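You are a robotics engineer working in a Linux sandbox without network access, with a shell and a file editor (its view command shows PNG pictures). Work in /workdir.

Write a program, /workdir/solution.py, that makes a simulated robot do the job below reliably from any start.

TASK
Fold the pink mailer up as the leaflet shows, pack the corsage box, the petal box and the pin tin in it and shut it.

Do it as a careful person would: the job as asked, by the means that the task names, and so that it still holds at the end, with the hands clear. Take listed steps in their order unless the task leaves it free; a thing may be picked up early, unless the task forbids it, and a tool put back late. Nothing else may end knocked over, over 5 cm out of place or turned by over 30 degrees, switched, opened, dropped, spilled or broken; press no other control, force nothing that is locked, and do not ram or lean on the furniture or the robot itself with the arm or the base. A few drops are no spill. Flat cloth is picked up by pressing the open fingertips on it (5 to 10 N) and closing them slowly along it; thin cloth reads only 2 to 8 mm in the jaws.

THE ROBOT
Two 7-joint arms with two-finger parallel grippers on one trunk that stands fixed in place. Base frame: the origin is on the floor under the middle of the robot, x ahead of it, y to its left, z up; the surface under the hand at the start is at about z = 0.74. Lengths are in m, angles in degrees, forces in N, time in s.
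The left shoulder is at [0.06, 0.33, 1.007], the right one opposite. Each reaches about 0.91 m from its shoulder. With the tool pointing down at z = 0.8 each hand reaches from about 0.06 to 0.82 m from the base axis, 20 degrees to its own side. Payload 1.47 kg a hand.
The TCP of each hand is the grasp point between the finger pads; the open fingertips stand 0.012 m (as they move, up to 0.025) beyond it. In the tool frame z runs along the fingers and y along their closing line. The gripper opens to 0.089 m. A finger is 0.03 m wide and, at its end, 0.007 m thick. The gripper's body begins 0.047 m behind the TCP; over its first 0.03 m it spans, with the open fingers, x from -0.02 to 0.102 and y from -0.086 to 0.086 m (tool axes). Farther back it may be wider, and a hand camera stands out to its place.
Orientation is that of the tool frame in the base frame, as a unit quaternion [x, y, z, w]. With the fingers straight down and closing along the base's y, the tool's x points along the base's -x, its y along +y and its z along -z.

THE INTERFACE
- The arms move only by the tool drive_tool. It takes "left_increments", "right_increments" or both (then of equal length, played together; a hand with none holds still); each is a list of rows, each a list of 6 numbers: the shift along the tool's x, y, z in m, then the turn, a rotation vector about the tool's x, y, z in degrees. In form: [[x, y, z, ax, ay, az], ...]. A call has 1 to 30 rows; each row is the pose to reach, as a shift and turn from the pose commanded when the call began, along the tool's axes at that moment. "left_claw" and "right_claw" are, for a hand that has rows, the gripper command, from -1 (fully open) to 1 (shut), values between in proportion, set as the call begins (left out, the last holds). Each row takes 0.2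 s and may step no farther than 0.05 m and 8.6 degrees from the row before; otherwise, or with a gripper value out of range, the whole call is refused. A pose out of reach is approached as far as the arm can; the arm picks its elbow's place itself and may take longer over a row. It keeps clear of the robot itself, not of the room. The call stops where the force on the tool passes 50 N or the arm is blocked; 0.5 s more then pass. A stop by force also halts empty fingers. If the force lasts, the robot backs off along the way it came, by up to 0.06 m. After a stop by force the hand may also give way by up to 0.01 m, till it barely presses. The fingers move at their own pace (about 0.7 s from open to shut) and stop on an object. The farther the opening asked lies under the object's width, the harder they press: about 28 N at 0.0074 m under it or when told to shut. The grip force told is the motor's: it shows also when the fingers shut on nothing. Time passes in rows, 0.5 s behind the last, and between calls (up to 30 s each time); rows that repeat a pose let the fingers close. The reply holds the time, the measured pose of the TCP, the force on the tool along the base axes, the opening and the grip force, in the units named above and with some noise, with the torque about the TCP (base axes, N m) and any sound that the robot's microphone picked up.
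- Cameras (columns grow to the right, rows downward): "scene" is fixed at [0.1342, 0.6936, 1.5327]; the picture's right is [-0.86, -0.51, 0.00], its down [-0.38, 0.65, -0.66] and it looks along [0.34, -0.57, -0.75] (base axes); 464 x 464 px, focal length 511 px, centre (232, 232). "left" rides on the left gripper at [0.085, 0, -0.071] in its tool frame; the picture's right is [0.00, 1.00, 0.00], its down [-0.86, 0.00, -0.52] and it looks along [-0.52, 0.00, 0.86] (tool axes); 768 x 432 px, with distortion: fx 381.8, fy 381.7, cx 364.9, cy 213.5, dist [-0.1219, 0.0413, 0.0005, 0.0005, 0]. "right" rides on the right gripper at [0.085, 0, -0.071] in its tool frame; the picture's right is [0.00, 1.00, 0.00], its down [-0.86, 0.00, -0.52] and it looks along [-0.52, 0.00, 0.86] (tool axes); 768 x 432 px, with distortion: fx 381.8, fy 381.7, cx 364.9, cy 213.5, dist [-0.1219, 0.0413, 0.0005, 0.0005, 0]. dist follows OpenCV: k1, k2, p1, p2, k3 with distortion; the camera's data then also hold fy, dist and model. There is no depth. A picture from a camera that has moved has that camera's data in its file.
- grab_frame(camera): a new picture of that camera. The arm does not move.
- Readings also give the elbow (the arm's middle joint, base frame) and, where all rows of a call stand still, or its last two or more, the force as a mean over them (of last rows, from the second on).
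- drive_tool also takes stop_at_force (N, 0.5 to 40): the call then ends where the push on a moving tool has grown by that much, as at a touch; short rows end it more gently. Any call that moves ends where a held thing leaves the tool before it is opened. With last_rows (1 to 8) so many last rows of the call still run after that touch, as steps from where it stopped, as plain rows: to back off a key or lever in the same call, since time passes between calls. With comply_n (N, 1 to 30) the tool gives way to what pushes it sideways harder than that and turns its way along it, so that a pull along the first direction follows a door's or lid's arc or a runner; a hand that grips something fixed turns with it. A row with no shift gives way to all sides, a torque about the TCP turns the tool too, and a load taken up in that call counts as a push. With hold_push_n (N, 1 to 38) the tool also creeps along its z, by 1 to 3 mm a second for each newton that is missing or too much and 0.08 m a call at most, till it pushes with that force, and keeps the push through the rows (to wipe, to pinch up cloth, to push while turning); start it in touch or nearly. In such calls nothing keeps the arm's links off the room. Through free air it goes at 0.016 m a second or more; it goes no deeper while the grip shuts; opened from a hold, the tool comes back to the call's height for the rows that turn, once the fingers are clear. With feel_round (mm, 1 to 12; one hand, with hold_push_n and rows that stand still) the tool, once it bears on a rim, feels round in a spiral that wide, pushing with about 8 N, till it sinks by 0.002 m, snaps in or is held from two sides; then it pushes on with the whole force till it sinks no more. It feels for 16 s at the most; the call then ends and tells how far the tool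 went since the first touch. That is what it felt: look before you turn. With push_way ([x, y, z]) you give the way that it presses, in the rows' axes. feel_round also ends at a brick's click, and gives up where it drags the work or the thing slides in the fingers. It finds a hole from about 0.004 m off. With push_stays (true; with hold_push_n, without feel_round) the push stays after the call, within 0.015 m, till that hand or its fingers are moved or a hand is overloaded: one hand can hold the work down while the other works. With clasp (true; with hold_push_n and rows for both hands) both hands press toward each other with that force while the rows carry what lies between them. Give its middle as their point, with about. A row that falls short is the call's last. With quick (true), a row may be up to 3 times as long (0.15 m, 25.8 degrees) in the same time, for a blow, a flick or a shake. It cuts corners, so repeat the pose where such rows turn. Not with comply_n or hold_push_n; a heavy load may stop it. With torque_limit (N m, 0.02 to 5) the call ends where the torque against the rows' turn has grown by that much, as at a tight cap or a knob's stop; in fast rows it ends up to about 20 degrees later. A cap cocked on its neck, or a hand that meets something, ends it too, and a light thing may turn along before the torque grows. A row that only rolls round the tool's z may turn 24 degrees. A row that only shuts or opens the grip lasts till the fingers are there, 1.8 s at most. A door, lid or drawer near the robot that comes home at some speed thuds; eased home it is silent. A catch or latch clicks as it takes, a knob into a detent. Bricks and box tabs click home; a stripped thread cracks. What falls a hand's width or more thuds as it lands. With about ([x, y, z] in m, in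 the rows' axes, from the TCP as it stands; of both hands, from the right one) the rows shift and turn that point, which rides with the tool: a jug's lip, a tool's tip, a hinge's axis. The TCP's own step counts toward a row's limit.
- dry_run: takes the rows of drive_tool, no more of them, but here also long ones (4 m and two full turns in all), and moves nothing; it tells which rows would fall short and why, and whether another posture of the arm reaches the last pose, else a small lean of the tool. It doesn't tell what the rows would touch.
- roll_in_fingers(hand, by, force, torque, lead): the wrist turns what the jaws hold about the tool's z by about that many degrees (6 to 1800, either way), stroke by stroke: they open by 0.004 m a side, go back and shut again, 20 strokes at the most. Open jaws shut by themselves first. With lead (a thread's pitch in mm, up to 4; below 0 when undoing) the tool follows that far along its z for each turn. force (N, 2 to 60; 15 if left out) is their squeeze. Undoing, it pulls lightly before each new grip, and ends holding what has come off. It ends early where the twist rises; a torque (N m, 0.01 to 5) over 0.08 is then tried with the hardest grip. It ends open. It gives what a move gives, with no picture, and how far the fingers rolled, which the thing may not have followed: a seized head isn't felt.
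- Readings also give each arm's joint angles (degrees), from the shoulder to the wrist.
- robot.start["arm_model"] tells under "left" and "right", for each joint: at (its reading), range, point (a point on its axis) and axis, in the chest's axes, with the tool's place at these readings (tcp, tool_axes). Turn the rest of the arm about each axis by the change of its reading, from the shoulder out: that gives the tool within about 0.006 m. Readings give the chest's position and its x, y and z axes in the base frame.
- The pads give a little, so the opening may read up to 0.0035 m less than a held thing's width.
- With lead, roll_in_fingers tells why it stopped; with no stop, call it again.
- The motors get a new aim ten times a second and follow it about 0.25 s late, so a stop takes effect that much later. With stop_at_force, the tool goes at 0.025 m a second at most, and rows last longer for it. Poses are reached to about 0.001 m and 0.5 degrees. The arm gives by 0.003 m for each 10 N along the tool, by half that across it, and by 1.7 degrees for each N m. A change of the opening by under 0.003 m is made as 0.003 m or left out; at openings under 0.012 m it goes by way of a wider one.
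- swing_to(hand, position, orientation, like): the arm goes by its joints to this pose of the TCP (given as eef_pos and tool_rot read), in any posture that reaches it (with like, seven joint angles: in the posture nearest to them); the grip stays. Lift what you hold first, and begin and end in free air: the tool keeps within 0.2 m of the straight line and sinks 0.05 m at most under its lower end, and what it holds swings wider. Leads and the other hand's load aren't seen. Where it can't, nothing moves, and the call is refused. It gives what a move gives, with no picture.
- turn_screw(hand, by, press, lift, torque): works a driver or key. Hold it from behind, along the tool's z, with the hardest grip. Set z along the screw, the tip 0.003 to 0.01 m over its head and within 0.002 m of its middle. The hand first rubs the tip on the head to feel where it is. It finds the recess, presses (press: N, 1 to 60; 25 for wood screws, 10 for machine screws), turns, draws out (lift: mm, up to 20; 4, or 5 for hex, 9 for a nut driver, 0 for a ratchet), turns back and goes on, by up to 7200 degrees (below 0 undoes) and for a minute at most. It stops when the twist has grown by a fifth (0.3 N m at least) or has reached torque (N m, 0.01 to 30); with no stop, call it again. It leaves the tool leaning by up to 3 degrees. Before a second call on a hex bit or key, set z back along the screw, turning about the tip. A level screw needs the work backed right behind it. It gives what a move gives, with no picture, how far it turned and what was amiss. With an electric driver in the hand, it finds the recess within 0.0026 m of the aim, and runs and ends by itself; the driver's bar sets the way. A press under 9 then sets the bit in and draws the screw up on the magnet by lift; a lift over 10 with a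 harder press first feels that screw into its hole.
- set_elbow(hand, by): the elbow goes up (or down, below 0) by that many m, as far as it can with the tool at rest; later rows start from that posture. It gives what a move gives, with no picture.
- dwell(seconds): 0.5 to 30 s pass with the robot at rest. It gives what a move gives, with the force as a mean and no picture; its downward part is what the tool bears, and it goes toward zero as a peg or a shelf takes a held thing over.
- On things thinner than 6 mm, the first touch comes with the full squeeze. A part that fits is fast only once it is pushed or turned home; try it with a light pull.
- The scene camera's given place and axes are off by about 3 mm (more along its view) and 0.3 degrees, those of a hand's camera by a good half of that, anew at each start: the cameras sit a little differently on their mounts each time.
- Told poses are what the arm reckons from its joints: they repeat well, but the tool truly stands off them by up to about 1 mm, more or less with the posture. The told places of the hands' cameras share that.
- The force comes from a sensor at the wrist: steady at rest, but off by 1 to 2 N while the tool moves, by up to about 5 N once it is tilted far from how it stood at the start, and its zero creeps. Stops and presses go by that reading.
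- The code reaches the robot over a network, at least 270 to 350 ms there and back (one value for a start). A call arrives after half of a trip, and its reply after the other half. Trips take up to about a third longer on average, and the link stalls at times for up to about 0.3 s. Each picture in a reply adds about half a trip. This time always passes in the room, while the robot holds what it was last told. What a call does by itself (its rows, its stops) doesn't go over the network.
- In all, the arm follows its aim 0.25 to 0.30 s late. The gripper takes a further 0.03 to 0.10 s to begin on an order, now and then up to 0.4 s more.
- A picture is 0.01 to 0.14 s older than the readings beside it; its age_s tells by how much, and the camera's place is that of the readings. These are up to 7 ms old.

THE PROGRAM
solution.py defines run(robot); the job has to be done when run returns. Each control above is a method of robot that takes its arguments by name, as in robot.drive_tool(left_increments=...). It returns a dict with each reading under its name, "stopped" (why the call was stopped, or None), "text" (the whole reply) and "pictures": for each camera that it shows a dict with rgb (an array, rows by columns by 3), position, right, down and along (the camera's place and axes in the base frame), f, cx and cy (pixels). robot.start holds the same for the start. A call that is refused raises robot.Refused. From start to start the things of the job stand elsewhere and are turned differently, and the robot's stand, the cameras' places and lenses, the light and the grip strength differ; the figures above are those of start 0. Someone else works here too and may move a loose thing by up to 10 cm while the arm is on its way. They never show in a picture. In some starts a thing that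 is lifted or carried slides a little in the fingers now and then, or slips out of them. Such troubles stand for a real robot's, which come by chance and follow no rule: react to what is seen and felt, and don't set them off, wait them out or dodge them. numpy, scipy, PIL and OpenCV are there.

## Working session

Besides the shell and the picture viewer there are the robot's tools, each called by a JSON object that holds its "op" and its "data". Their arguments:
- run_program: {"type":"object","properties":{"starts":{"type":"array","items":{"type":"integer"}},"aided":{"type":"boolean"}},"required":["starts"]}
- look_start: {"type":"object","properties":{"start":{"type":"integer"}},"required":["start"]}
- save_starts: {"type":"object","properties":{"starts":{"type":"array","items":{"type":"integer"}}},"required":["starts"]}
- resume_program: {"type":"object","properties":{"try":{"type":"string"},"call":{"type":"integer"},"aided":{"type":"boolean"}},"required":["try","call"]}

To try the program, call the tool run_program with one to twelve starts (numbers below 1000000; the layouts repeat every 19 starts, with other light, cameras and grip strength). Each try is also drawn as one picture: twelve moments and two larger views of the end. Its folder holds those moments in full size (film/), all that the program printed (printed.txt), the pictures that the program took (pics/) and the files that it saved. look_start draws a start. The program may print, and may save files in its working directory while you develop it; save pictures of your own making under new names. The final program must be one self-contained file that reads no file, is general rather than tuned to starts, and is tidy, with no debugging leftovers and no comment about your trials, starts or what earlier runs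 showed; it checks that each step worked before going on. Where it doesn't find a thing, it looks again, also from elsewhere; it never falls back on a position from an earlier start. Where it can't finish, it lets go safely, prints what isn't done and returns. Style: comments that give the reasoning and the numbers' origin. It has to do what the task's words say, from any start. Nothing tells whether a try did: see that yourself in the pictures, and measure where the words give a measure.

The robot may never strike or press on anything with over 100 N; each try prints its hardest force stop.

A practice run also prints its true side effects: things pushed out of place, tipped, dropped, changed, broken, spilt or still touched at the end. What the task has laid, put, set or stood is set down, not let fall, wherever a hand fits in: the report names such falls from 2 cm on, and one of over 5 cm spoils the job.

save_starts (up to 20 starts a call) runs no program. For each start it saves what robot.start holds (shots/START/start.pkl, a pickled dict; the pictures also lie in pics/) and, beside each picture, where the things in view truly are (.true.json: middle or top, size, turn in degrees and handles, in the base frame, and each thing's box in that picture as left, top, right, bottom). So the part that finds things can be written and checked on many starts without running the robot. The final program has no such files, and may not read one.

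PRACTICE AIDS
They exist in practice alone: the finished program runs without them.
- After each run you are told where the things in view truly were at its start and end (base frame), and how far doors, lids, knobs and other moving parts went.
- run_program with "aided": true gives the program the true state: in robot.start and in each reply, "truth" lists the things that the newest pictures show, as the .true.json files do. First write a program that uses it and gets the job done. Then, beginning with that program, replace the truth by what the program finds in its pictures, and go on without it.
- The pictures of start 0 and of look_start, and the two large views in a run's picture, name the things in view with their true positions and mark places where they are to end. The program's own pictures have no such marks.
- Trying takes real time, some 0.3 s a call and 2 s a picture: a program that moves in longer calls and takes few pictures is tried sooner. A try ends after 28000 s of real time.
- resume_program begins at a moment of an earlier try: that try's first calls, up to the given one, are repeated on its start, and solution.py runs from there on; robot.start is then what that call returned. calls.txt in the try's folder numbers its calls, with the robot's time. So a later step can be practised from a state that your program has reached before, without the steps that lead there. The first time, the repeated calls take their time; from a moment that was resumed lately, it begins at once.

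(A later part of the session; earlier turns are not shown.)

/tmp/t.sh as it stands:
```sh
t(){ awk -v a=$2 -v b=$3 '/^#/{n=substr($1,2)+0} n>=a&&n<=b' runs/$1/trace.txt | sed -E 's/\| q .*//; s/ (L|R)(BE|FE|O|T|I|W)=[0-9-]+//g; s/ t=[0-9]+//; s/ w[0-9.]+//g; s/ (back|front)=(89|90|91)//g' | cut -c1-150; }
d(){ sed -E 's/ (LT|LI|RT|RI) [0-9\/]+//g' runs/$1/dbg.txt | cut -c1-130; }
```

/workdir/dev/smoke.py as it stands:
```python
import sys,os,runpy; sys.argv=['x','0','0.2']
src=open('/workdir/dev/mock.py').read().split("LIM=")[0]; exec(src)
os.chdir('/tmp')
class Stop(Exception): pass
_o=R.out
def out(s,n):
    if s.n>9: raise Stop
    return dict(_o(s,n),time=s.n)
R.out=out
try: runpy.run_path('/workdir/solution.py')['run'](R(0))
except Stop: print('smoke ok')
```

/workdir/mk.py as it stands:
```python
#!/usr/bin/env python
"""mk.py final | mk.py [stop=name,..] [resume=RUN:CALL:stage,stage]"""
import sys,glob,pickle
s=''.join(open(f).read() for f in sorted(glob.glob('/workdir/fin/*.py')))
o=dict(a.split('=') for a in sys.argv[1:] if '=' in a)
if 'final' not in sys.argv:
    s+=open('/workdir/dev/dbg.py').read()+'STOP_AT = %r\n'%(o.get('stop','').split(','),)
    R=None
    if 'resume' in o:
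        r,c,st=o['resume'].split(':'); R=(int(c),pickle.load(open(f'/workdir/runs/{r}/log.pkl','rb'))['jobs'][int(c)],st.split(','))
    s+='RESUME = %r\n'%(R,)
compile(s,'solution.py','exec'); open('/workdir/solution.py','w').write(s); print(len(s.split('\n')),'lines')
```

{"op": "run_program", "data": {"starts": [13,9,7,16,1,10], "aided": true}}

```text
start 13: the program ran to its end; ended at 728 s after 348 calls; force stops 0; side effects: none; picture: runs/075_start13/film.png
truly, at the start (base frame, m): pink mailer middle [0.403, 0.238, 0.741], turned -34.0 degrees; corsage box middle [0.507, -0.215, 0.756], turned -137.0 degrees; pink mailer inside top [0.405, 0.241, 0.743], turned -34.0 degrees; petal box middle [0.448, -0.153, 0.755], turned -137.0 degrees; pin tin middle [0.39, -0.091, 0.754], turned -137.0 degrees; order board middle [0.448, -0.153, 0.743], turned -137.0 degrees; pink mailer back wall middle [0.455, 0.315, 0.741], turned to -0.0 degrees (shut 90.0, open 0.0); pink mailer front wall middle [0.351, 0.161, 0.741], turned to 0.0 degrees (shut 90.0, open 0.0); pink mailer left outer wall middle [0.291, 0.314, 0.741], turned to 0.0 degrees (shut 90.0, open 0.0); pink mailer left back ear middle [0.349, 0.385, 0.741], turned to 0.0 degrees (shut 90.0, open 0.0); pink mailer left front ear middle [0.246, 0.233, 0.741], turned to -0.0 degrees (shut 90.0, open 0.0); pink mailer left wall top middle [0.263, 0.333, 0.741], turned to 0.0 degrees (shut 90.0, open 0.0); pink mailer right outer wall middle [0.515, 0.162, 0.741], turned to 0.0 degrees (shut 90.0, open 0.0); pink mailer right front ear middle [0.457, 0.09, 0.741], turned to -0.0 degrees (shut 90.0, open 0.0); pink mailer right back ear middle [0.56, 0.242, 0.741], turned to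 0.0 degrees (shut 90.0, open 0.0); pink mailer left inner wall middle [0.234, 0.352, 0.741], turned to 0.0 degrees (shut 90.0, open 0.0)
truly, at the end (base frame, m): pink mailer middle [0.44, 0.206, 0.741], turned -89.0 degrees; pink mailer left wall top middle [0.439, 0.307, 0.804], turned to 92.7 degrees (shut 90.0, open 0.0); pink mailer left outer wall middle [0.439, 0.31, 0.773], turned to 89.6 degrees (shut 90.0, open 0.0); pink mailer left lid wing middle [0.44, 0.299, 0.779], turned to 89.0 degrees (shut 90.0, open 0.0); pink mailer left inner wall middle [0.439, 0.303, 0.773], turned to 86.7 degrees (shut 90.0, open 0.0); pink mailer right wall top middle [0.442, 0.106, 0.804], turned to 92.0 degrees (shut 90.0, open 0.0); pink mailer lid middle [0.441, 0.206, 0.802], turned to 91.5 degrees (shut 90.0, open 0.0); pink mailer right outer wall middle [0.442, 0.103, 0.773], turned to 89.6 degrees (shut 90.0, open 0.0); pink mailer tuck flap middle [0.382, 0.206, 0.772], turned to 88.1 degrees (shut 90.0, open 0.0); pink mailer front wall middle [0.379, 0.206, 0.773], turned to 89.7 degrees (shut 90.0, open 0.0); pink mailer back wall middle [0.502, 0.207, 0.773], turned to 90.7 degrees (shut 90.0, open 0.0); pink mailer right inner wall middle [0.442, 0.11, 0.773], turned to 87.3 degrees (shut 90.0, open 0.0); pink mailer right lid wing middle [0.442, 0.12, 0.779], turned to 103.2 degrees (shut 90.0, open 0.0); order board middle [0.448, -0.153, 0.743], turned -137.0 degrees
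truly, parts that move: pink mailer back wall turns from 90 (shut) to 0 (open) degrees: -0 at the start, -0.2 to 163.6 on the way, 90.7 at the end; pink mailer front wall turns from 90 (shut) to 0 (open) degrees: 0 at the start, 0 to 160.8 on the way, 89.7 at the end; pink mailer left outer wall turns from 90 (shut) to 0 (open) degrees: 0 at the start, 0 to 90.4 on the way, 89.6 at the end; pink mailer left back ear turns from 90 (shut) to 0 (open) degrees: 0 at the start, -78.8 to 158.3 on the way, 89.6 at the end; pink mailer left front ear turns from 90 (shut) to 0 (open) degrees: -0 at the start, -76.9 to 164.9 on the way, 89.5 at the end; pink mailer left wall top turns from 90 (shut) to 0 (open) degrees: 0 at the start, 0 to 99.2 on the way, 92.7 at the end; pink mailer right outer wall turns from 90 (shut) to 0 (open) degrees: 0 at the start, -0.8 to 90.4 on the way, 89.6 at the end; pink mailer right front ear turns from 90 (shut) to 0 (open) degrees: -0 at the start, -76.9 to 162.7 on the way, 89.5 at the end
  #197 roll_side: stopped in row 3 (left hand): the held thing left the tool; the commanded pose is now the measured one
The mailer is folded, packed and shut.

start 9: the program ran to its end; ended at 708 s after 340 calls; force stops 0; side effects: none; picture: runs/075_start9/film.png
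truly, at the start (base frame, m): pink mailer middle [0.525, 0.245, 0.741], turned -57.0 degrees; corsage box middle [0.56, -0.264, 0.756], turned -139.0 degrees; pink mailer inside top [0.528, 0.247, 0.743], turned -57.0 degrees; petal box middle [0.504, -0.2, 0.755], turned -139.0 degrees; pin tin middle [0.449, -0.136, 0.754], turned -139.0 degrees; order board middle [0.504, -0.2, 0.743], turned -139.0 degrees; pink mailer front wall middle [0.447, 0.195, 0.741], turned to 0.0 degrees (shut 90.0, open 0.0); pink mailer left front ear middle [0.378, 0.302, 0.741], turned to -0.0 degrees (shut 90.0, open 0.0); pink mailer left outer wall middle [0.451, 0.358, 0.741], turned to 0.0 degrees (shut 90.0, open 0.0); pink mailer right front ear middle [0.518, 0.088, 0.741], turned to -0.0 degrees (shut 90.0, open 0.0); pink mailer left wall top middle [0.432, 0.387, 0.741], turned to 0.0 degrees (shut 90.0, open 0.0); pink mailer right outer wall middle [0.599, 0.132, 0.741], turned to 0.0 degrees (shut 90.0, open 0.0); pink mailer left inner wall middle [0.413, 0.416, 0.741], turned to 0.0 degrees (shut 90.0, open 0.0); pink mailer back wall middle [0.603, 0.296, 0.741], turned to -0.0 degrees (shut 90.0, open 0.0); pink mailer left back ear middle [0.532, 0.402, 0.741], turned to 0.0 degrees (shut 90.0, open 0.0); pink mailer right wall top middle [0.618, 0.103, 0.741], turned to 0.0 degrees (shut 90.0, open 0.0)
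truly, at the end (base frame, m): pink mailer middle [0.445, 0.207, 0.741], turned -88.0 degrees; pink mailer left wall top middle [0.442, 0.307, 0.804], turned to 92.8 degrees (shut 90.0, open 0.0); pink mailer left outer wall middle [0.442, 0.311, 0.773], turned to 89.6 degrees (shut 90.0, open 0.0); pink mailer left lid wing middle [0.443, 0.3, 0.779], turned to 89.0 degrees (shut 90.0, open 0.0); pink mailer left inner wall middle [0.442, 0.304, 0.773], turned to 86.5 degrees (shut 90.0, open 0.0); pink mailer right wall top middle [0.447, 0.107, 0.805], turned to 82.1 degrees (shut 90.0, open 0.0); pink mailer lid middle [0.445, 0.207, 0.802], turned to 91.5 degrees (shut 90.0, open 0.0); pink mailer right outer wall middle [0.447, 0.104, 0.773], turned to 89.6 degrees (shut 90.0, open 0.0); pink mailer back wall middle [0.506, 0.209, 0.773], turned to 90.7 degrees (shut 90.0, open 0.0); pink mailer tuck flap middle [0.386, 0.206, 0.772], turned to 88.1 degrees (shut 90.0, open 0.0); pink mailer front wall middle [0.383, 0.206, 0.773], turned to 89.7 degrees (shut 90.0, open 0.0); pink mailer right inner wall middle [0.447, 0.111, 0.774], turned to 97.2 degrees (shut 90.0, open 0.0); pink mailer right lid wing middle [0.448, 0.121, 0.779], turned to 103.2 degrees (shut 90.0, open 0.0); order board middle [0.504, -0.2, 0.743], turned -139.0 degrees
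truly, parts that move: pink mailer front wall turns from 90 (shut) to 0 (open) degrees: 0 at the start, 0 to 161 on the way, 89.7 at the end; pink mailer left front ear turns from 90 (shut) to 0 (open) degrees: -0 at the start, -77.4 to 161.9 on the way, 89.5 at the end; pink mailer left outer wall turns from 90 (shut) to 0 (open) degrees: 0 at the start, 0 to 90.4 on the way, 89.6 at the end; pink mailer right front ear turns from 90 (shut) to 0 (open) degrees: -0 at the start, -77.4 to 165 on the way, 89.5 at the end; pink mailer left wall top turns from 90 (shut) to 0 (open) degrees: 0 at the start, 0 to 99 on the way, 92.8 at the end; pink mailer right outer wall turns from 90 (shut) to 0 (open) degrees: 0 at the start, -0.5 to 90.4 on the way, 89.6 at the end; pink mailer left inner wall turns from 90 (shut) to 0 (open) degrees: 0 at the start, 0 to 109 on the way, 86.5 at the end; pink mailer back wall turns from 90 (shut) to 0 (open) degrees: -0 at the start, -0.2 to 163.4 on the way, 90.7 at the end
The mailer is folded, packed and shut.

start 7: the program ran to its end; ended at 751 s after 371 calls; force stops 0; side effects: none; picture: runs/075_start7/film.png
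truly, at the start (base frame, m): pink mailer middle [0.369, 0.181, 0.741], turned -90.0 degrees; corsage box middle [0.267, -0.149, 0.756], turned 84.0 degrees; pink mailer inside top [0.373, 0.181, 0.743], turned -90.0 degrees; petal box middle [0.351, -0.158, 0.755], turned 84.0 degrees; pin tin middle [0.436, -0.167, 0.754], turned 84.0 degrees; order board middle [0.351, -0.158, 0.743], turned 84.0 degrees; pink mailer back wall middle [0.463, 0.181, 0.741], turned to -0.0 degrees (shut 90.0, open 0.0); pink mailer right inner wall middle [0.369, -0.023, 0.741], turned to 0.0 degrees (shut 90.0, open 0.0); pink mailer right wall top middle [0.369, 0.011, 0.741], turned to 0.0 degrees (shut 90.0, open 0.0); pink mailer right back ear middle [0.461, 0.053, 0.741], turned to 0.0 degrees (shut 90.0, open 0.0); pink mailer lid middle [0.554, 0.18, 0.741], turned to -0.0 degrees (shut 90.0, open 0.0); pink mailer right outer wall middle [0.369, 0.046, 0.741], turned to 0.0 degrees (shut 90.0, open 0.0); pink mailer left back ear middle [0.462, 0.308, 0.741], turned to 0.0 degrees (shut 90.0, open 0.0); pink mailer front wall middle [0.277, 0.181, 0.741], turned to 0.0 degrees (shut 90.0, open 0.0); pink mailer right lid wing middle [0.555, 0.065, 0.741], turned to 0.0 degrees (shut 90.0, open 0.0); pink mailer left outer wall middle [0.37, 0.316, 0.741], turned to 0.0 degrees (shut 90.0, open 0.0)
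truly, at the end (base frame, m): pink mailer middle [0.448, 0.213, 0.741], turned -90.0 degrees; pink mailer left wall top middle [0.448, 0.313, 0.805], turned to 87.6 degrees (shut 90.0, open 0.0); pink mailer left outer wall middle [0.448, 0.317, 0.773], turned to 89.6 degrees (shut 90.0, open 0.0); pink mailer left inner wall middle [0.448, 0.309, 0.774], turned to 91.7 degrees (shut 90.0, open 0.0); pink mailer right wall top middle [0.449, 0.113, 0.804], turned to 92.2 degrees (shut 90.0, open 0.0); pink mailer lid middle [0.449, 0.213, 0.802], turned to 91.5 degrees (shut 90.0, open 0.0); pink mailer right outer wall middle [0.449, 0.109, 0.773], turned to 89.6 degrees (shut 90.0, open 0.0); pink mailer back wall middle [0.509, 0.213, 0.773], turned to 90.7 degrees (shut 90.0, open 0.0); pink mailer tuck flap middle [0.39, 0.213, 0.772], turned to 88.1 degrees (shut 90.0, open 0.0); pink mailer front wall middle [0.387, 0.213, 0.773], turned to 89.7 degrees (shut 90.0, open 0.0); pink mailer right inner wall middle [0.449, 0.117, 0.773], turned to 87.2 degrees (shut 90.0, open 0.0); pink mailer right lid wing middle [0.45, 0.126, 0.779], turned to 103.2 degrees (shut 90.0, open 0.0); order board middle [0.351, -0.158, 0.743], turned 84.0 degrees; mailer leaflet middle [0.839, 0.33, 0.873], turned -107.0 degrees
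truly, parts that move: pink mailer back wall turns from 90 (shut) to 0 (open) degrees: -0 at the start, -0.2 to 161.8 on the way, 90.7 at the end; pink mailer right inner wall turns from 90 (shut) to 0 (open) degrees: 0 at the start, 0 to 108.4 on the way, 87.2 at the end; pink mailer right wall top turns from 90 (shut) to 0 (open) degrees: 0 at the start, 0 to 99.2 on the way, 92.2 at the end; pink mailer right back ear turns from 90 (shut) to 0 (open) degrees: 0 at the start, -36.2 to 157.6 on the way, 89.6 at the end; pink mailer lid turns from 90 (shut) to 0 (open) degrees: -0 at the start, -76.8 to 91.5 on the way, 91.5 at the end; pink mailer right outer wall turns from 90 (shut) to 0 (open) degrees: 0 at the start, -0.1 to 90.4 on the way, 89.6 at the end; pink mailer left back ear turns from 90 (shut) to 0 (open) degrees: 0 at the start, -73.5 to 158.2 on the way, 89.6 at the end; pink mailer front wall turns from 90 (shut) to 0 (open) degrees: 0 at the start, 0 to 161.1 on the way, 89.7 at the end
  #302 fold_wing: stopped in row 3 (left hand): the held thing left the tool; the commanded pose is now the measured one
The mailer is folded, packed and shut.

start 16: the program ran to its end; ended at 745 s after 371 calls; force stops 0; side effects: none; picture: runs/075_start16/film.png
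truly, at the start (base frame, m): pink mailer middle [0.447, 0.142, 0.741], turned -112.0 degrees; corsage box middle [0.571, -0.187, 0.756], turned -1.0 degrees; pink mailer inside top [0.45, 0.141, 0.743], turned -112.0 degrees; petal box middle [0.569, -0.272, 0.755], turned -1.0 degrees; pin tin middle [0.567, -0.357, 0.754], turned -1.0 degrees; pink mailer front wall middle [0.361, 0.177, 0.741], turned to 0.0 degrees (shut 90.0, open 0.0); pink mailer back wall middle [0.533, 0.107, 0.741], turned to -0.0 degrees (shut 90.0, open 0.0); pink mailer left outer wall middle [0.497, 0.267, 0.741], turned to 0.0 degrees (shut 90.0, open 0.0); pink mailer left front ear middle [0.409, 0.294, 0.741], turned to -0.0 degrees (shut 90.0, open 0.0); pink mailer left wall top middle [0.51, 0.3, 0.741], turned to 0.0 degrees (shut 90.0, open 0.0); pink mailer right outer wall middle [0.397, 0.017, 0.741], turned to 0.0 degrees (shut 90.0, open 0.0); pink mailer left back ear middle [0.579, 0.226, 0.741], turned to 0.0 degrees (shut 90.0, open 0.0); pink mailer right front ear middle [0.314, 0.058, 0.741], turned to -0.0 degrees (shut 90.0, open 0.0); pink mailer right back ear middle [0.484, -0.01, 0.741], turned to 0.0 degrees (shut 90.0, open 0.0); pink mailer left inner wall middle [0.522, 0.332, 0.741], turned to 0.0 degrees (shut 90.0, open 0.0); pink mailer right wall top middle [0.384, -0.016, 0.741], turned to 0.0 degrees (shut 90.0, open 0.0)
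truly, at the end (base frame, m): pink mailer middle [0.449, 0.207, 0.741], turned -90.0 degrees; pink mailer left wall top middle [0.449, 0.308, 0.804], turned to 91.9 degrees (shut 90.0, open 0.0); pink mailer left outer wall middle [0.449, 0.311, 0.773], turned to 89.6 degrees (shut 90.0, open 0.0); pink mailer left lid wing middle [0.449, 0.3, 0.779], turned to 89.0 degrees (shut 90.0, open 0.0); pink mailer left inner wall middle [0.449, 0.304, 0.773], turned to 87.5 degrees (shut 90.0, open 0.0); pink mailer right wall top middle [0.448, 0.107, 0.804], turned to 91.9 degrees (shut 90.0, open 0.0); pink mailer lid middle [0.449, 0.207, 0.802], turned to 91.5 degrees (shut 90.0, open 0.0); pink mailer right outer wall middle [0.448, 0.104, 0.773], turned to 89.6 degrees (shut 90.0, open 0.0); pink mailer back wall middle [0.51, 0.207, 0.773], turned to 90.7 degrees (shut 90.0, open 0.0); pink mailer tuck flap middle [0.39, 0.208, 0.772], turned to 88.1 degrees (shut 90.0, open 0.0); pink mailer front wall middle [0.387, 0.208, 0.773], turned to 89.7 degrees (shut 90.0, open 0.0); pink mailer right inner wall middle [0.448, 0.111, 0.773], turned to 87.4 degrees (shut 90.0, open 0.0); pink mailer right lid wing middle [0.449, 0.121, 0.779], turned to 103.2 degrees (shut 90.0, open 0.0); order board middle [0.569, -0.272, 0.743], turned -1.0 degrees
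truly, parts that move: pink mailer front wall turns from 90 (shut) to 0 (open) degrees: 0 at the start, 0 to 161 on the way, 89.7 at the end; pink mailer back wall turns from 90 (shut) to 0 (open) degrees: -0 at the start, -0.1 to 163 on the way, 90.7 at the end; pink mailer left outer wall turns from 90 (shut) to 0 (open) degrees: 0 at the start, 0 to 90.4 on the way, 89.6 at the end; pink mailer left front ear turns from 90 (shut) to 0 (open) degrees: -0 at the start, -77.4 to 166.3 on the way, 89.5 at the end; pink mailer left wall top turns from 90 (shut) to 0 (open) degrees: 0 at the start, 0 to 98.9 on the way, 91.9 at the end; pink mailer right outer wall turns from 90 (shut) to 0 (open) degrees: 0 at the start, -0.1 to 90.4 on the way, 89.6 at the end; pink mailer left back ear turns from 90 (shut) to 0 (open) degrees: 0 at the start, -78.8 to 157 on the way, 89.5 at the end; pink mailer right front ear turns from 90 (shut) to 0 (open) degrees: -0 at the start, -77.4 to 162.7 on the way, 89.5 at the end
  #258 pack: heard: thud
  #258 pack: stopped in row 16 (right hand): the held thing left the tool; the commanded pose is now the measured one
packing the petal box: stopped in row 16 (right hand): the held thing left the tool; the commanded pose is now the measured one; looking again
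  #334 fold_wing: stopped in row 3 (left hand): the held thing left the tool; the commanded pose is now the measured one
The mailer is folded, packed and shut.

start 1: the program ran to its end; ended at 757 s after 367 calls; force stops 0; side effects: none; picture: runs/075_start1/film.png
truly, at the start (base frame, m): pink mailer middle [0.343, 0.181, 0.741], turned -123.0 degrees; corsage box middle [0.448, -0.217, 0.756], turned 93.0 degrees; pink mailer inside top [0.346, 0.179, 0.743], turned -123.0 degrees; petal box middle [0.533, -0.214, 0.755], turned 93.0 degrees; pin tin middle [0.618, -0.21, 0.754], turned 93.0 degrees; order board middle [0.533, -0.214, 0.743], turned 93.0 degrees; pink mailer back wall middle [0.421, 0.13, 0.741], turned to -0.0 degrees (shut 90.0, open 0.0); pink mailer left back ear middle [0.489, 0.238, 0.741], turned to 0.0 degrees (shut 90.0, open 0.0); pink mailer left outer wall middle [0.417, 0.294, 0.741], turned to 0.0 degrees (shut 90.0, open 0.0); pink mailer left wall top middle [0.436, 0.323, 0.741], turned to 0.0 degrees (shut 90.0, open 0.0); pink mailer lid middle [0.498, 0.08, 0.741], turned to 0.0 degrees (shut 90.0, open 0.0); pink mailer left lid wing middle [0.561, 0.177, 0.741], turned to 0.0 degrees (shut 90.0, open 0.0); pink mailer front wall middle [0.265, 0.231, 0.741], turned to 0.0 degrees (shut 90.0, open 0.0); pink mailer left inner wall middle [0.454, 0.352, 0.741], turned to 0.0 degrees (shut 90.0, open 0.0); pink mailer left front ear middle [0.335, 0.338, 0.741], turned to -0.0 degrees (shut 90.0, open 0.0); pink mailer right back ear middle [0.351, 0.024, 0.741], turned to 0.0 degrees (shut 90.0, open 0.0)
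truly, at the end (base frame, m): pink mailer left wall top middle [0.442, 0.313, 0.804], turned to 92.7 degrees (shut 90.0, open 0.0); pink mailer left outer wall middle [0.442, 0.316, 0.773], turned to 89.6 degrees (shut 90.0, open 0.0); pink mailer left lid wing middle [0.443, 0.305, 0.779], turned to 89.0 degrees (shut 90.0, open 0.0); pink mailer left inner wall middle [0.442, 0.309, 0.773], turned to 86.7 degrees (shut 90.0, open 0.0); pink mailer right wall top middle [0.441, 0.112, 0.804], turned to 92.3 degrees (shut 90.0, open 0.0); pink mailer lid middle [0.442, 0.212, 0.802], turned to 91.5 degrees (shut 90.0, open 0.0); pink mailer right outer wall middle [0.441, 0.109, 0.773], turned to 89.6 degrees (shut 90.0, open 0.0); pink mailer tuck flap middle [0.383, 0.213, 0.772], turned to 88.1 degrees (shut 90.0, open 0.0); pink mailer front wall middle [0.38, 0.213, 0.773], turned to 89.7 degrees (shut 90.0, open 0.0); pink mailer back wall middle [0.503, 0.212, 0.773], turned to 90.7 degrees (shut 90.0, open 0.0); pink mailer right inner wall middle [0.441, 0.116, 0.773], turned to 87.1 degrees (shut 90.0, open 0.0); pink mailer right lid wing middle [0.442, 0.126, 0.779], turned to 103.1 degrees (shut 90.0, open 0.0); order board middle [0.533, -0.214, 0.743], turned 93.0 degrees
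truly, parts that move: pink mailer back wall turns from 90 (shut) to 0 (open) degrees: -0 at the start, -0.3 to 163 on the way, 90.7 at the end; pink mailer left back ear turns from 90 (shut) to 0 (open) degrees: 0 at the start, -78.8 to 156.5 on the way, 89.5 at the end; pink mailer left outer wall turns from 90 (shut) to 0 (open) degrees: 0 at the start, 0 to 90.4 on the way, 89.6 at the end; pink mailer left wall top turns from 90 (shut) to 0 (open) degrees: 0 at the start, 0 to 98.7 on the way, 92.7 at the end; pink mailer lid turns from 90 (shut) to 0 (open) degrees: 0 at the start, -78.2 to 91.5 on the way, 91.5 at the end; pink mailer left lid wing turns from 90 (shut) to 0 (open) degrees: 0 at the start, 0 to 163.2 on the way, 89 at the end; pink mailer front wall turns from 90 (shut) to 0 (open) degrees: 0 at the start, 0 to 161.3 on the way, 89.7 at the end; pink mailer left inner wall turns from 90 (shut) to 0 (open) degrees: 0 at the start, 0 to 108.8 on the way, 86.7 at the end
packing the petal box: a finger came down on the petal box; looking again
The mailer is folded, packed and shut.

start 10: the program ran to its end; ended at 698 s after 348 calls; force stops 0; side effects: none; picture: runs/075_start10/film.png
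truly, at the start (base frame, m): pink mailer middle [0.427, 0.19, 0.741], turned -58.0 degrees; corsage box middle [0.413, -0.169, 0.756], turned 106.0 degrees; pink mailer inside top [0.43, 0.192, 0.743], turned -58.0 degrees; petal box middle [0.495, -0.146, 0.755], turned 106.0 degrees; pin tin middle [0.576, -0.123, 0.754], turned 106.0 degrees; order board middle [0.495, -0.146, 0.743], turned 106.0 degrees; pink mailer right front ear middle [0.416, 0.033, 0.741], turned to -0.0 degrees (shut 90.0, open 0.0); pink mailer front wall middle [0.348, 0.141, 0.741], turned to 0.0 degrees (shut 90.0, open 0.0); pink mailer back wall middle [0.506, 0.239, 0.741], turned to -0.0 degrees (shut 90.0, open 0.0); pink mailer right inner wall middle [0.534, 0.016, 0.741], turned to 0.0 degrees (shut 90.0, open 0.0); pink mailer left outer wall middle [0.356, 0.304, 0.741], turned to 0.0 degrees (shut 90.0, open 0.0); pink mailer right wall top middle [0.516, 0.045, 0.741], turned to 0.0 degrees (shut 90.0, open 0.0); pink mailer left front ear middle [0.282, 0.25, 0.741], turned to -0.0 degrees (shut 90.0, open 0.0); pink mailer left back ear middle [0.438, 0.346, 0.741], turned to 0.0 degrees (shut 90.0, open 0.0); pink mailer left wall top middle [0.337, 0.334, 0.741], turned to 0.0 degrees (shut 90.0, open 0.0); pink mailer right outer wall middle [0.498, 0.075, 0.741], turned to 0.0 degrees (shut 90.0, open 0.0)
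truly, at the end (base frame, m): pink mailer middle [0.442, 0.207, 0.741], turned -88.0 degrees; pink mailer left wall top middle [0.438, 0.307, 0.805], turned to 89.8 degrees (shut 90.0, open 0.0); pink mailer left outer wall middle [0.438, 0.311, 0.773], turned to 89.6 degrees (shut 90.0, open 0.0); pink mailer left lid wing middle [0.439, 0.299, 0.779], turned to 89.1 degrees (shut 90.0, open 0.0); pink mailer left inner wall middle [0.438, 0.303, 0.774], turned to 89.6 degrees (shut 90.0, open 0.0); pink mailer right wall top middle [0.446, 0.107, 0.804], turned to 92.3 degrees (shut 90.0, open 0.0); pink mailer lid middle [0.443, 0.207, 0.802], turned to 91.5 degrees (shut 90.0, open 0.0); pink mailer right outer wall middle [0.446, 0.104, 0.773], turned to 89.6 degrees (shut 90.0, open 0.0); pink mailer back wall middle [0.503, 0.209, 0.773], turned to 90.7 degrees (shut 90.0, open 0.0); pink mailer tuck flap middle [0.384, 0.205, 0.772], turned to 88.1 degrees (shut 90.0, open 0.0); pink mailer front wall middle [0.381, 0.205, 0.773], turned to 89.7 degrees (shut 90.0, open 0.0); pink mailer right inner wall middle [0.446, 0.111, 0.773], turned to 87.0 degrees (shut 90.0, open 0.0); pink mailer right lid wing middle [0.446, 0.121, 0.779], turned to 103.2 degrees (shut 90.0, open 0.0); order board middle [0.495, -0.146, 0.743], turned 106.0 degrees
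truly, parts that move: pink mailer right front ear turns from 90 (shut) to 0 (open) degrees: -0 at the start, -77 to 163.7 on the way, 89.5 at the end; pink mailer front wall turns from 90 (shut) to 0 (open) degrees: 0 at the start, 0 to 160.9 on the way, 89.7 at the end; pink mailer back wall turns from 90 (shut) to 0 (open) degrees: -0 at the start, -0.1 to 163.1 on the way, 90.7 at the end; pink mailer right inner wall turns from 90 (shut) to 0 (open) degrees: 0 at the start, 0 to 108.3 on the way, 87 at the end; pink mailer left outer wall turns from 90 (shut) to 0 (open) degrees: 0 at the start, 0 to 90.4 on the way, 89.6 at the end; pink mailer right wall top turns from 90 (shut) to 0 (open) degrees: 0 at the start, 0 to 99 on the way, 92.3 at the end; pink mailer left front ear turns from 90 (shut) to 0 (open) degrees: -0 at the start, -77 to 163.2 on the way, 89.5 at the end; pink mailer left back ear turns from 90 (shut) to 0 (open) degrees: 0 at the start, -78.8 to 161.1 on the way, 89.5 at the end
The mailer is folded, packed and shut.
```

```bash
cd /workdir; . /tmp/t.sh; d 075_start1 | grep -n -A14 "petal box" | sed -n 1,40p | cut -c1-150; cat fin/i_pack.py
```

```text
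40:== pack('petal box',) #250 t=508
41:packing the petal box: a finger came down on the petal box; looking again
42-fit #266 q=0.97 n=398 err -0.7 0.1 0.4 lid -8/-7 LW 6/7
43:== pack('petal box',) #266 t=534
44:== hunt('petal box',) #267 t=538
45-fit #271 q=0.86 n=300 err -1.3 1.3 -0.0
46-fit #283 q=0.95 n=146 err -0.3 0.9 0.5
47-fit #290 q=0.85 n=297 err -1.3 1.3 0.0
48-  things [('pin', [181.0, -414.0], [176.0, -411.0, 14.0]), ('cor', [4.0, -47.0], [3.0, -46.0, 13.0]), ('pet', [-3.0, 51.0], [-2.0,
49-== pack('pin tin',) #290 t=578
50-fit #299 q=0.95 n=146 err -0.6 0.3 0.5
51-fit #306 q=0.87 n=301 err -1.3 -0.1 0.1
52-  things [('cor', [6.0, -46.0], [3.0, -47.0, 13.0]), ('pet', [-2.0, 53.0], [-2.0, 53.0, 12.0]), ('pin', [-9.0, 8.0], [-9.0, 7.0, 1
53-== fold_lid_parts #306 t=612
54-fit #311 q=0.94 n=292 err -0.7 -0.4 0.3
55-fit #344 q=0.99 n=506 err -0.2 -0.5 0.3 flap 77/77 LW 90/89 RW 104/104
56-== shut_lid #344 t=690
57-== tuck_flap #344 t=690
58-fit #358 q=0.86 n=217 err -1.2 0.2 0.3 flap 99/103


# ---------------------------------------------------------------- packing

BOX_ROOM = np.array([(x, -0.135) for x in np.arange(-0.12, 0.13, 0.02)])    # lets the open gripper down beside the box


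def corners_in_box(job, name):
    return job.box.local(ITEMS[name].faces(job.things[name])[0])


def is_inside(job, name):
    return (abs(corners_in_box(job, name).mean(0)[:2]) < (0.06, 0.1)).all()


def is_packed(job, name):
    """In the box, clear of where the wings and the flap come down, and leaving the tin its room."""
    if name not in job.things or not is_inside(job, name):
        return False
    item, c = ITEMS[name], corners_in_box(job, name)
    (x, low, _), (_, high, _) = c.min(0), c.max(0)
    tin = ITEMS['pin tin']
    return x > -0.051 and low > -0.078 and high < 0.084 and (item is tin or max(low - tin.y, tin.y - high) > 0.0215)


def gate(M, at=TIP):
    """Beside the box, where the hand may turn without meeting the lid's wing."""
    return M.pose((-0.03, -0.25, 0.13), 135, at=at)


def look_into_box(job):
    M = job.box
    job.go(-1, M.pose((-0.03, 0, 0.17), 180), opening=0.08)
    view = job.view('right')
    if not job.fit([view, job.view('left')]):
        raise Hitch('the mailer is not seen as expected')
    job.things = {name: f for name, f in job.things.items() if not is_inside(job, name)}
    note_things(job, [view])


def hunt(job, name):
    """Looks for a thing that is not where it was: in the box, then over the table on the right."""
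    job.things.pop(name, None)
    job.go(-1, gate(job.box).up(0.04), opening=0.08)
    look_into_box(job)
    job.go(-1, gate(job.box).up(0.04))
    y = job.box.o[1]
    for x, dy, az in ((0.43, -0.27, 90), (0.43, -0.45, 90), (0.6, -0.35, 0), (0.3, -0.35, 150), (0.55, -0.55, 90)):
        if name in job.things:
            return
        job.go(-1, Pose((x, y + dy, TABLE + 0.27), az))
        note_things(job, [job.view('right'), job.view('scene')])
    if name not in job.things:
        raise GiveUp('the %s can no longer be found' % name)


def grasp_pose(job, name):
    """Fingertips at the level of the table, to either side of the thing's width."""
    item, f, M = ITEMS[name], job.things[name], job.box
    at, p = (0, 0, tip_z(item.width)), V(f['x'], f['y'], TABLE)
    if is_inside(job, name):
        az = M.psi + (90 if item.round else 180 + wrap(f['psi'] - M.psi, 180))
        lean = 0 if item.round else np.interp(M.local(p)[1], (-0.05, -0.02, 0.02, 0.055), (8, 0, 0, -12))
        return Pose(p, az, M.vec(0, lean, 0)[:2], at)
    middle = heading_from(-1, p) + 60
    return Pose(p, 90 if item.round else middle + wrap(f['psi'] - middle, 180), at=at)


def pack(job, name):
    """The right hand takes a thing from wherever it lies and sets it down in its place in the box."""
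    item = ITEMS[name]
    job.let_go()
    job.park(1)
    for _ in range(4):
        if name not in job.things:
            hunt(job, name)
            if is_packed(job, name):
                return
        inside, (x, y, _) = is_inside(job, name), corners_in_box(job, name).mean(0)
        if not inside and y > -0.195 and abs(x) < 0.15:
            job.park(-1)
            job.choose_station(LID_X, BOX_ROOM)
            job.drag(1)
            job.park(1)
            job.look()
        G = grasp_pose(job, name)
        way = [gate(job.box).up(0.04)] if inside != (job.box.local(job.aim[-1].tcp)[1] > -0.12) else []
        job.go(-1, *way, G.up(0.14), opening=0.08)
        job.sync(-1)
        seen = find_item(job.view('right'), item, job.state, G.p[:2], 0.15)
        job.things.pop(name)
        if seen:
            job.things[name] = seen
            if seen['whole'] and math.hypot(seen['x'] - G.p[0], seen['y'] - G.p[1]) < 0.025:
                break
    else:
        raise Hitch('the %s is not seen under the hand' % name)

    # It may lie on the board, the table or the box's floor, so the fingertips feel for the ground.
    G = grasp_pose(job, name)
    job.go(-1, G.up(0.1), G.up(0.04), step=0.025, opening=item.width + (0.012 if inside else 0.02))
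    job.things.pop(name)
    job.go(-1, G.up(-0.003), step=0.003, touch=2.5)
    ground = job.aim[-1].p[2] - TABLE
    if ground > 0.016 and not inside:
        raise Hitch('a finger came down on the %s' % name)
    height = item.height - 0.011
    G = G.up(min(ground, 0.006) + height)
    job.go(-1, G)
    if abs(job.grip(-1, item.width - 0.008) - item.width) > 0.004:
        raise Hitch('the fingers did not close on the %s' % name)

    def slot(M):
        """A leaning thing lands on its inner edge. The tin is gripped along x, between the other two."""
        if item.round:
            return M.pose((-0.008, item.y, CARD + height), 90, at=G.at)
        edge = -math.copysign(item.width / 2, item.y)
        return M.pose((0.002, item.y + edge, CARD), 180, (0, item.lean), (0, edge, G.at[2] + height)).about(G.at)

    try:
        D = slot(job.box)
        way = [] if inside else [D.put(gate(job.box).p, G.at)]
        job.go(-1, G.up(0.03 if inside else 0.1), *way, step=0.03)
        if not inside and not job.fit([job.view('left')]):
            raise Hitch('the mailer is not seen as expected')
        D = slot(job.box)
        job.go(-1, D.up(0.03 if inside else 0.1), D.up(0.016), step=0.03)
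    except Hitch:
        if job.opening(-1) > item.width - 0.004:       # still held: back to where it came from
            job.go(-1, job.aim[-1].up(0.05), G.up(0.1), G, step=0.03)
        raise
    job.go(-1, D.up(-0.003), step=0.002, touch=3)
    job.release(-1, item.width + 0.007, job.aim[-1].back(0.03), step=0.01)
    job.go(-1, job.aim[-1].moved(job.box.vec(-0.01, 0, 0.11)))
    look_into_box(job)
```

```bash
cd /workdir; python mk.py final; python dev/smoke.py | tail -1; rm -rf fin_076; cp -r fin fin_076; cp solution.py solution_076.py; python -m pyflakes solution.py 2>&1 | head; awk 'length>130' solution.py | wc -l
```

```text
1859 lines
Stopped: the blank or the table's edge was not found. Not done: finding the things, folding the mailer, packing, shutting the mailer.
python3.13: No module named pyflakes
1
```

{"op": "run_program", "data": {"starts": [110,111,112,113,114,115,116,117,118,119]}}

```text
start 110: the program ran to its end; ended at 769 s after 378 calls; force stops 0; side effects: none; picture: runs/076_start110/film.png
truly, at the start (base frame, m): pink mailer middle [0.444, 0.236, 0.741], turned -97.0 degrees; corsage box middle [0.436, -0.087, 0.756], turned 35.0 degrees; pink mailer inside top [0.448, 0.236, 0.743], turned -97.0 degrees; petal box middle [0.486, -0.156, 0.755], turned 35.0 degrees; pin tin middle [0.535, -0.226, 0.754], turned 35.0 degrees; pink mailer left outer wall middle [0.462, 0.37, 0.741], turned to 0.0 degrees (shut 90.0, open 0.0); order board middle [0.486, -0.156, 0.743], turned 35.0 degrees; pink mailer left wall top middle [0.467, 0.404, 0.741], turned to 0.0 degrees (shut 90.0, open 0.0); pink mailer left back ear middle [0.552, 0.35, 0.741], turned to 0.0 degrees (shut 90.0, open 0.0); pink mailer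 back wall middle [0.537, 0.224, 0.741], turned to -0.0 degrees (shut 90.0, open 0.0); pink mailer left front ear middle [0.37, 0.374, 0.741], turned to -0.0 degrees (shut 90.0, open 0.0); pink mailer front wall middle [0.353, 0.248, 0.741], turned to 0.0 degrees (shut 90.0, open 0.0); pink mailer left inner wall middle [0.471, 0.438, 0.741], turned to 0.0 degrees (shut 90.0, open 0.0); pink mailer left lid wing middle [0.643, 0.326, 0.741], turned to 0.0 degrees (shut 90.0, open 0.0); pink mailer lid middle [0.627, 0.212, 0.741], turned to -0.0 degrees (shut 90.0, open 0.0); pink mailer right outer wall middle [0.427, 0.102, 0.741], turned to 0.0 degrees (shut 90.0, open 0.0)
truly, at the end (base frame, m): pink mailer left wall top middle [0.442, 0.314, 0.804], turned to 90.8 degrees (shut 90.0, open 0.0); pink mailer left outer wall middle [0.442, 0.317, 0.773], turned to 89.6 degrees (shut 90.0, open 0.0); pink mailer left inner wall middle [0.442, 0.31, 0.773], turned to 88.5 degrees (shut 90.0, open 0.0); pink mailer right wall top middle [0.446, 0.114, 0.804], turned to 92.4 degrees (shut 90.0, open 0.0); pink mailer lid middle [0.445, 0.214, 0.802], turned to 91.5 degrees (shut 90.0, open 0.0); pink mailer right outer wall middle [0.446, 0.11, 0.773], turned to 89.6 degrees (shut 90.0, open 0.0); pink mailer back wall middle [0.505, 0.215, 0.773], turned to 90.7 degrees (shut 90.0, open 0.0); pink mailer tuck flap middle [0.385, 0.213, 0.772], turned to 88.1 degrees (shut 90.0, open 0.0); pink mailer front wall middle [0.382, 0.213, 0.773], turned to 89.7 degrees (shut 90.0, open 0.0); pink mailer right inner wall middle [0.446, 0.118, 0.773], turned to 87.0 degrees (shut 90.0, open 0.0); pink mailer right lid wing middle [0.446, 0.127, 0.779], turned to 103.2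 degrees (shut 90.0, open 0.0); order board middle [0.486, -0.156, 0.743], turned 35.0 degrees
truly, parts that move: pink mailer left outer wall turns from 90 (shut) to 0 (open) degrees: 0 at the start, 0 to 90.4 on the way, 89.6 at the end; pink mailer left wall top turns from 90 (shut) to 0 (open) degrees: 0 at the start, 0 to 98.2 on the way, 90.8 at the end; pink mailer left back ear turns from 90 (shut) to 0 (open) degrees: 0 at the start, -78.8 to 159.9 on the way, 89.6 at the end; pink mailer back wall turns from 90 (shut) to 0 (open) degrees: -0 at the start, -0.2 to 162.8 on the way, 90.7 at the end; pink mailer left front ear turns from 90 (shut) to 0 (open) degrees: -0 at the start, -76.4 to 162.5 on the way, 89.5 at the end; pink mailer front wall turns from 90 (shut) to 0 (open) degrees: 0 at the start, 0 to 160.7 on the way, 89.7 at the end; pink mailer left inner wall turns from 90 (shut) to 0 (open) degrees: 0 at the start, 0 to 106.9 on the way, 88.5 at the end; pink mailer left lid wing turns from 90 (shut) to 0 (open) degrees: 0 at the start, 0 to 168.3 on the way, 89.1 at the end
The mailer is folded, packed and shut.

start 111: the program ran to its end; ended at 782 s after 379 calls; force stops 0; side effects: none; picture: runs/076_start111/film.png
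truly, at the start (base frame, m): pink mailer middle [0.447, 0.142, 0.741], turned -112.0 degrees; corsage box middle [0.571, -0.187, 0.756], turned -1.0 degrees; pink mailer inside top [0.45, 0.141, 0.743], turned -112.0 degrees; petal box middle [0.569, -0.272, 0.755], turned -1.0 degrees; pin tin middle [0.567, -0.357, 0.754], turned -1.0 degrees; pink mailer back wall middle [0.533, 0.107, 0.741], turned to -0.0 degrees (shut 90.0, open 0.0); pink mailer right outer wall middle [0.397, 0.017, 0.741], turned to 0.0 degrees (shut 90.0, open 0.0); pink mailer right back ear middle [0.484, -0.01, 0.741], turned to 0.0 degrees (shut 90.0, open 0.0); pink mailer right wall top middle [0.384, -0.016, 0.741], turned to 0.0 degrees (shut 90.0, open 0.0); pink mailer front wall middle [0.361, 0.177, 0.741], turned to 0.0 degrees (shut 90.0, open 0.0); pink mailer right front ear middle [0.314, 0.058, 0.741], turned to -0.0 degrees (shut 90.0, open 0.0); pink mailer right inner wall middle [0.371, -0.047, 0.741], turned to 0.0 degrees (shut 90.0, open 0.0); pink mailer lid middle [0.618, 0.074, 0.741], turned to 0.0 degrees (shut 90.0, open 0.0); pink mailer right lid wing middle [0.576, -0.034, 0.741], turned to 0.0 degrees (shut 90.0, open 0.0); pink mailer left back ear middle [0.579, 0.226, 0.741], turned to 0.0 degrees (shut 90.0, open 0.0); pink mailer left outer wall middle [0.497, 0.267, 0.741], turned to 0.0 degrees (shut 90.0, open 0.0)
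truly, at the end (base frame, m): pink mailer left wall top middle [0.448, 0.307, 0.804], turned to 92.9 degrees (shut 90.0, open 0.0); pink mailer left outer wall middle [0.448, 0.311, 0.773], turned to 89.6 degrees (shut 90.0, open 0.0); pink mailer left lid wing middle [0.449, 0.299, 0.779], turned to 89.0 degrees (shut 90.0, open 0.0); pink mailer left inner wall middle [0.448, 0.303, 0.773], turned to 86.4 degrees (shut 90.0, open 0.0); pink mailer right wall top middle [0.449, 0.107, 0.805], turned to 89.3 degrees (shut 90.0, open 0.0); pink mailer lid middle [0.449, 0.207, 0.802], turned to 91.5 degrees (shut 90.0, open 0.0); pink mailer right outer wall middle [0.449, 0.104, 0.773], turned to 89.6 degrees (shut 90.0, open 0.0); pink mailer back wall middle [0.51, 0.207, 0.773], turned to 90.7 degrees (shut 90.0, open 0.0); pink mailer tuck flap middle [0.39, 0.207, 0.772], turned to 88.1 degrees (shut 90.0, open 0.0); pink mailer front wall middle [0.387, 0.207, 0.773], turned to 89.7 degrees (shut 90.0, open 0.0); pink mailer right inner wall middle [0.449, 0.111, 0.774], turned to 90.1 degrees (shut 90.0, open 0.0); pink mailer right lid wing middle [0.449, 0.12, 0.779], turned to 103.2 degrees (shut 90.0, open 0.0); order board middle [0.569, -0.272, 0.743], turned -1.0 degrees
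truly, parts that move: pink mailer back wall turns from 90 (shut) to 0 (open) degrees: -0 at the start, -0 to 163.8 on the way, 90.7 at the end; pink mailer right outer wall turns from 90 (shut) to 0 (open) degrees: 0 at the start, -0.3 to 90.4 on the way, 89.6 at the end; pink mailer right back ear turns from 90 (shut) to 0 (open) degrees: 0 at the start, -78.8 to 156.4 on the way, 89.6 at the end; pink mailer right wall top turns from 90 (shut) to 0 (open) degrees: 0 at the start, 0 to 99.2 on the way, 89.3 at the end; pink mailer front wall turns from 90 (shut) to 0 (open) degrees: 0 at the start, 0 to 161.5 on the way, 89.7 at the end; pink mailer right front ear turns from 90 (shut) to 0 (open) degrees: -0 at the start, -78.8 to 163.2 on the way, 89.5 at the end; pink mailer right inner wall turns from 90 (shut) to 0 (open) degrees: 0 at the start, 0 to 108.3 on the way, 90.1 at the end; pink mailer lid turns from 90 (shut) to 0 (open) degrees: 0 at the start, -79.2 to 91.5 on the way, 91.5 at the end
packing the corsage box: stopped in row 6 (right hand): the held thing left the tool; the commanded pose is now the measured one; looking again
The mailer is folded, packed and shut.

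start 112: the program ran to its end; ended at 923 s after 423 calls; force stops 0; side effects: none; picture: runs/076_start112/film.png
truly, at the start (base frame, m): pink mailer middle [0.394, -0.008, 0.741], turned -124.0 degrees; corsage box middle [0.385, -0.398, 0.756], turned 121.0 degrees; pink mailer inside top [0.398, -0.01, 0.743], turned -124.0 degrees; petal box middle [0.458, -0.355, 0.755], turned 121.0 degrees; pin tin middle [0.531, -0.311, 0.754], turned 121.0 degrees; pink mailer back wall middle [0.472, -0.06, 0.741], turned to -0.0 degrees (shut 90.0, open 0.0); pink mailer left back ear middle [0.541, 0.047, 0.741], turned to 0.0 degrees (shut 90.0, open 0.0); pink mailer left outer wall middle [0.469, 0.104, 0.741], turned to 0.0 degrees (shut 90.0, open 0.0); pink mailer left wall top middle [0.488, 0.133, 0.741], turned to 0.0 degrees (shut 90.0, open 0.0); pink mailer lid middle [0.548, -0.11, 0.741], turned to 0.0 degrees (shut 90.0, open 0.0); pink mailer front wall middle [0.317, 0.043, 0.741], turned to 0.0 degrees (shut 90.0, open 0.0); pink mailer left lid wing middle [0.613, -0.014, 0.741], turned to 0.0 degrees (shut 90.0, open 0.0); pink mailer left front ear middle [0.388, 0.149, 0.741], turned to -0.0 degrees (shut 90.0, open 0.0); pink mailer left inner wall middle [0.507, 0.162, 0.741], turned to 0.0 degrees (shut 90.0, open 0.0); pink mailer right back ear middle [0.4, -0.165, 0.741], turned to 0.0 degrees (shut 90.0, open 0.0); pink mailer right outer wall middle [0.32, -0.121, 0.741], turned to 0.0 degrees (shut 90.0, open 0.0)
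truly, at the end (base frame, m): pink mailer left wall top middle [0.445, 0.306, 0.804], turned to 92.5 degrees (shut 90.0, open 0.0); pink mailer left outer wall middle [0.444, 0.31, 0.773], turned to 89.6 degrees (shut 90.0, open 0.0); pink mailer left inner wall middle [0.445, 0.303, 0.773], turned to 86.9 degrees (shut 90.0, open 0.0); pink mailer left lid wing middle [0.445, 0.297, 0.779], turned to 92.0 degrees (shut 90.0, open 0.0); pink mailer right wall top middle [0.447, 0.106, 0.804], turned to 92.1 degrees (shut 90.0, open 0.0); pink mailer lid middle [0.446, 0.206, 0.802], turned to 91.5 degrees (shut 90.0, open 0.0); pink mailer right outer wall middle [0.447, 0.103, 0.773], turned to 89.6 degrees (shut 90.0, open 0.0); pink mailer back wall middle [0.507, 0.207, 0.773], turned to 90.7 degrees (shut 90.0, open 0.0); pink mailer right inner wall middle [0.447, 0.11, 0.773], turned to 87.2 degrees (shut 90.0, open 0.0); pink mailer tuck flap middle [0.387, 0.206, 0.772], turned to 88.1 degrees (shut 90.0, open 0.0); pink mailer front wall middle [0.384, 0.206, 0.773], turned to 89.7 degrees (shut 90.0, open 0.0); pink mailer right lid wing middle [0.447, 0.12, 0.779], turned to 103.2 degrees (shut 90.0, open 0.0); order board middle [0.458, -0.355, 0.743], turned 121.0 degrees
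truly, parts that move: pink mailer back wall turns from 90 (shut) to 0 (open) degrees: -0 at the start, -0.6 to 160.1 on the way, 90.7 at the end; pink mailer left back ear turns from 90 (shut) to 0 (open) degrees: 0 at the start, -67.2 to 159.1 on the way, 89.6 at the end; pink mailer left outer wall turns from 90 (shut) to 0 (open) degrees: 0 at the start, 0 to 90.4 on the way, 89.6 at the end; pink mailer left wall top turns from 90 (shut) to 0 (open) degrees: 0 at the start, 0 to 98.7 on the way, 92.5 at the end; pink mailer lid turns from 90 (shut) to 0 (open) degrees: 0 at the start, -74.9 to 91.5 on the way, 91.5 at the end; pink mailer front wall turns from 90 (shut) to 0 (open) degrees: 0 at the start, 0 to 161.5 on the way, 89.7 at the end; pink mailer left lid wing turns from 90 (shut) to 0 (open) degrees: 0 at the start, 0 to 166 on the way, 92 at the end; pink mailer left front ear turns from 90 (shut) to 0 (open) degrees: -0 at the start, -78.8 to 162.2 on the way, 89.5 at the end
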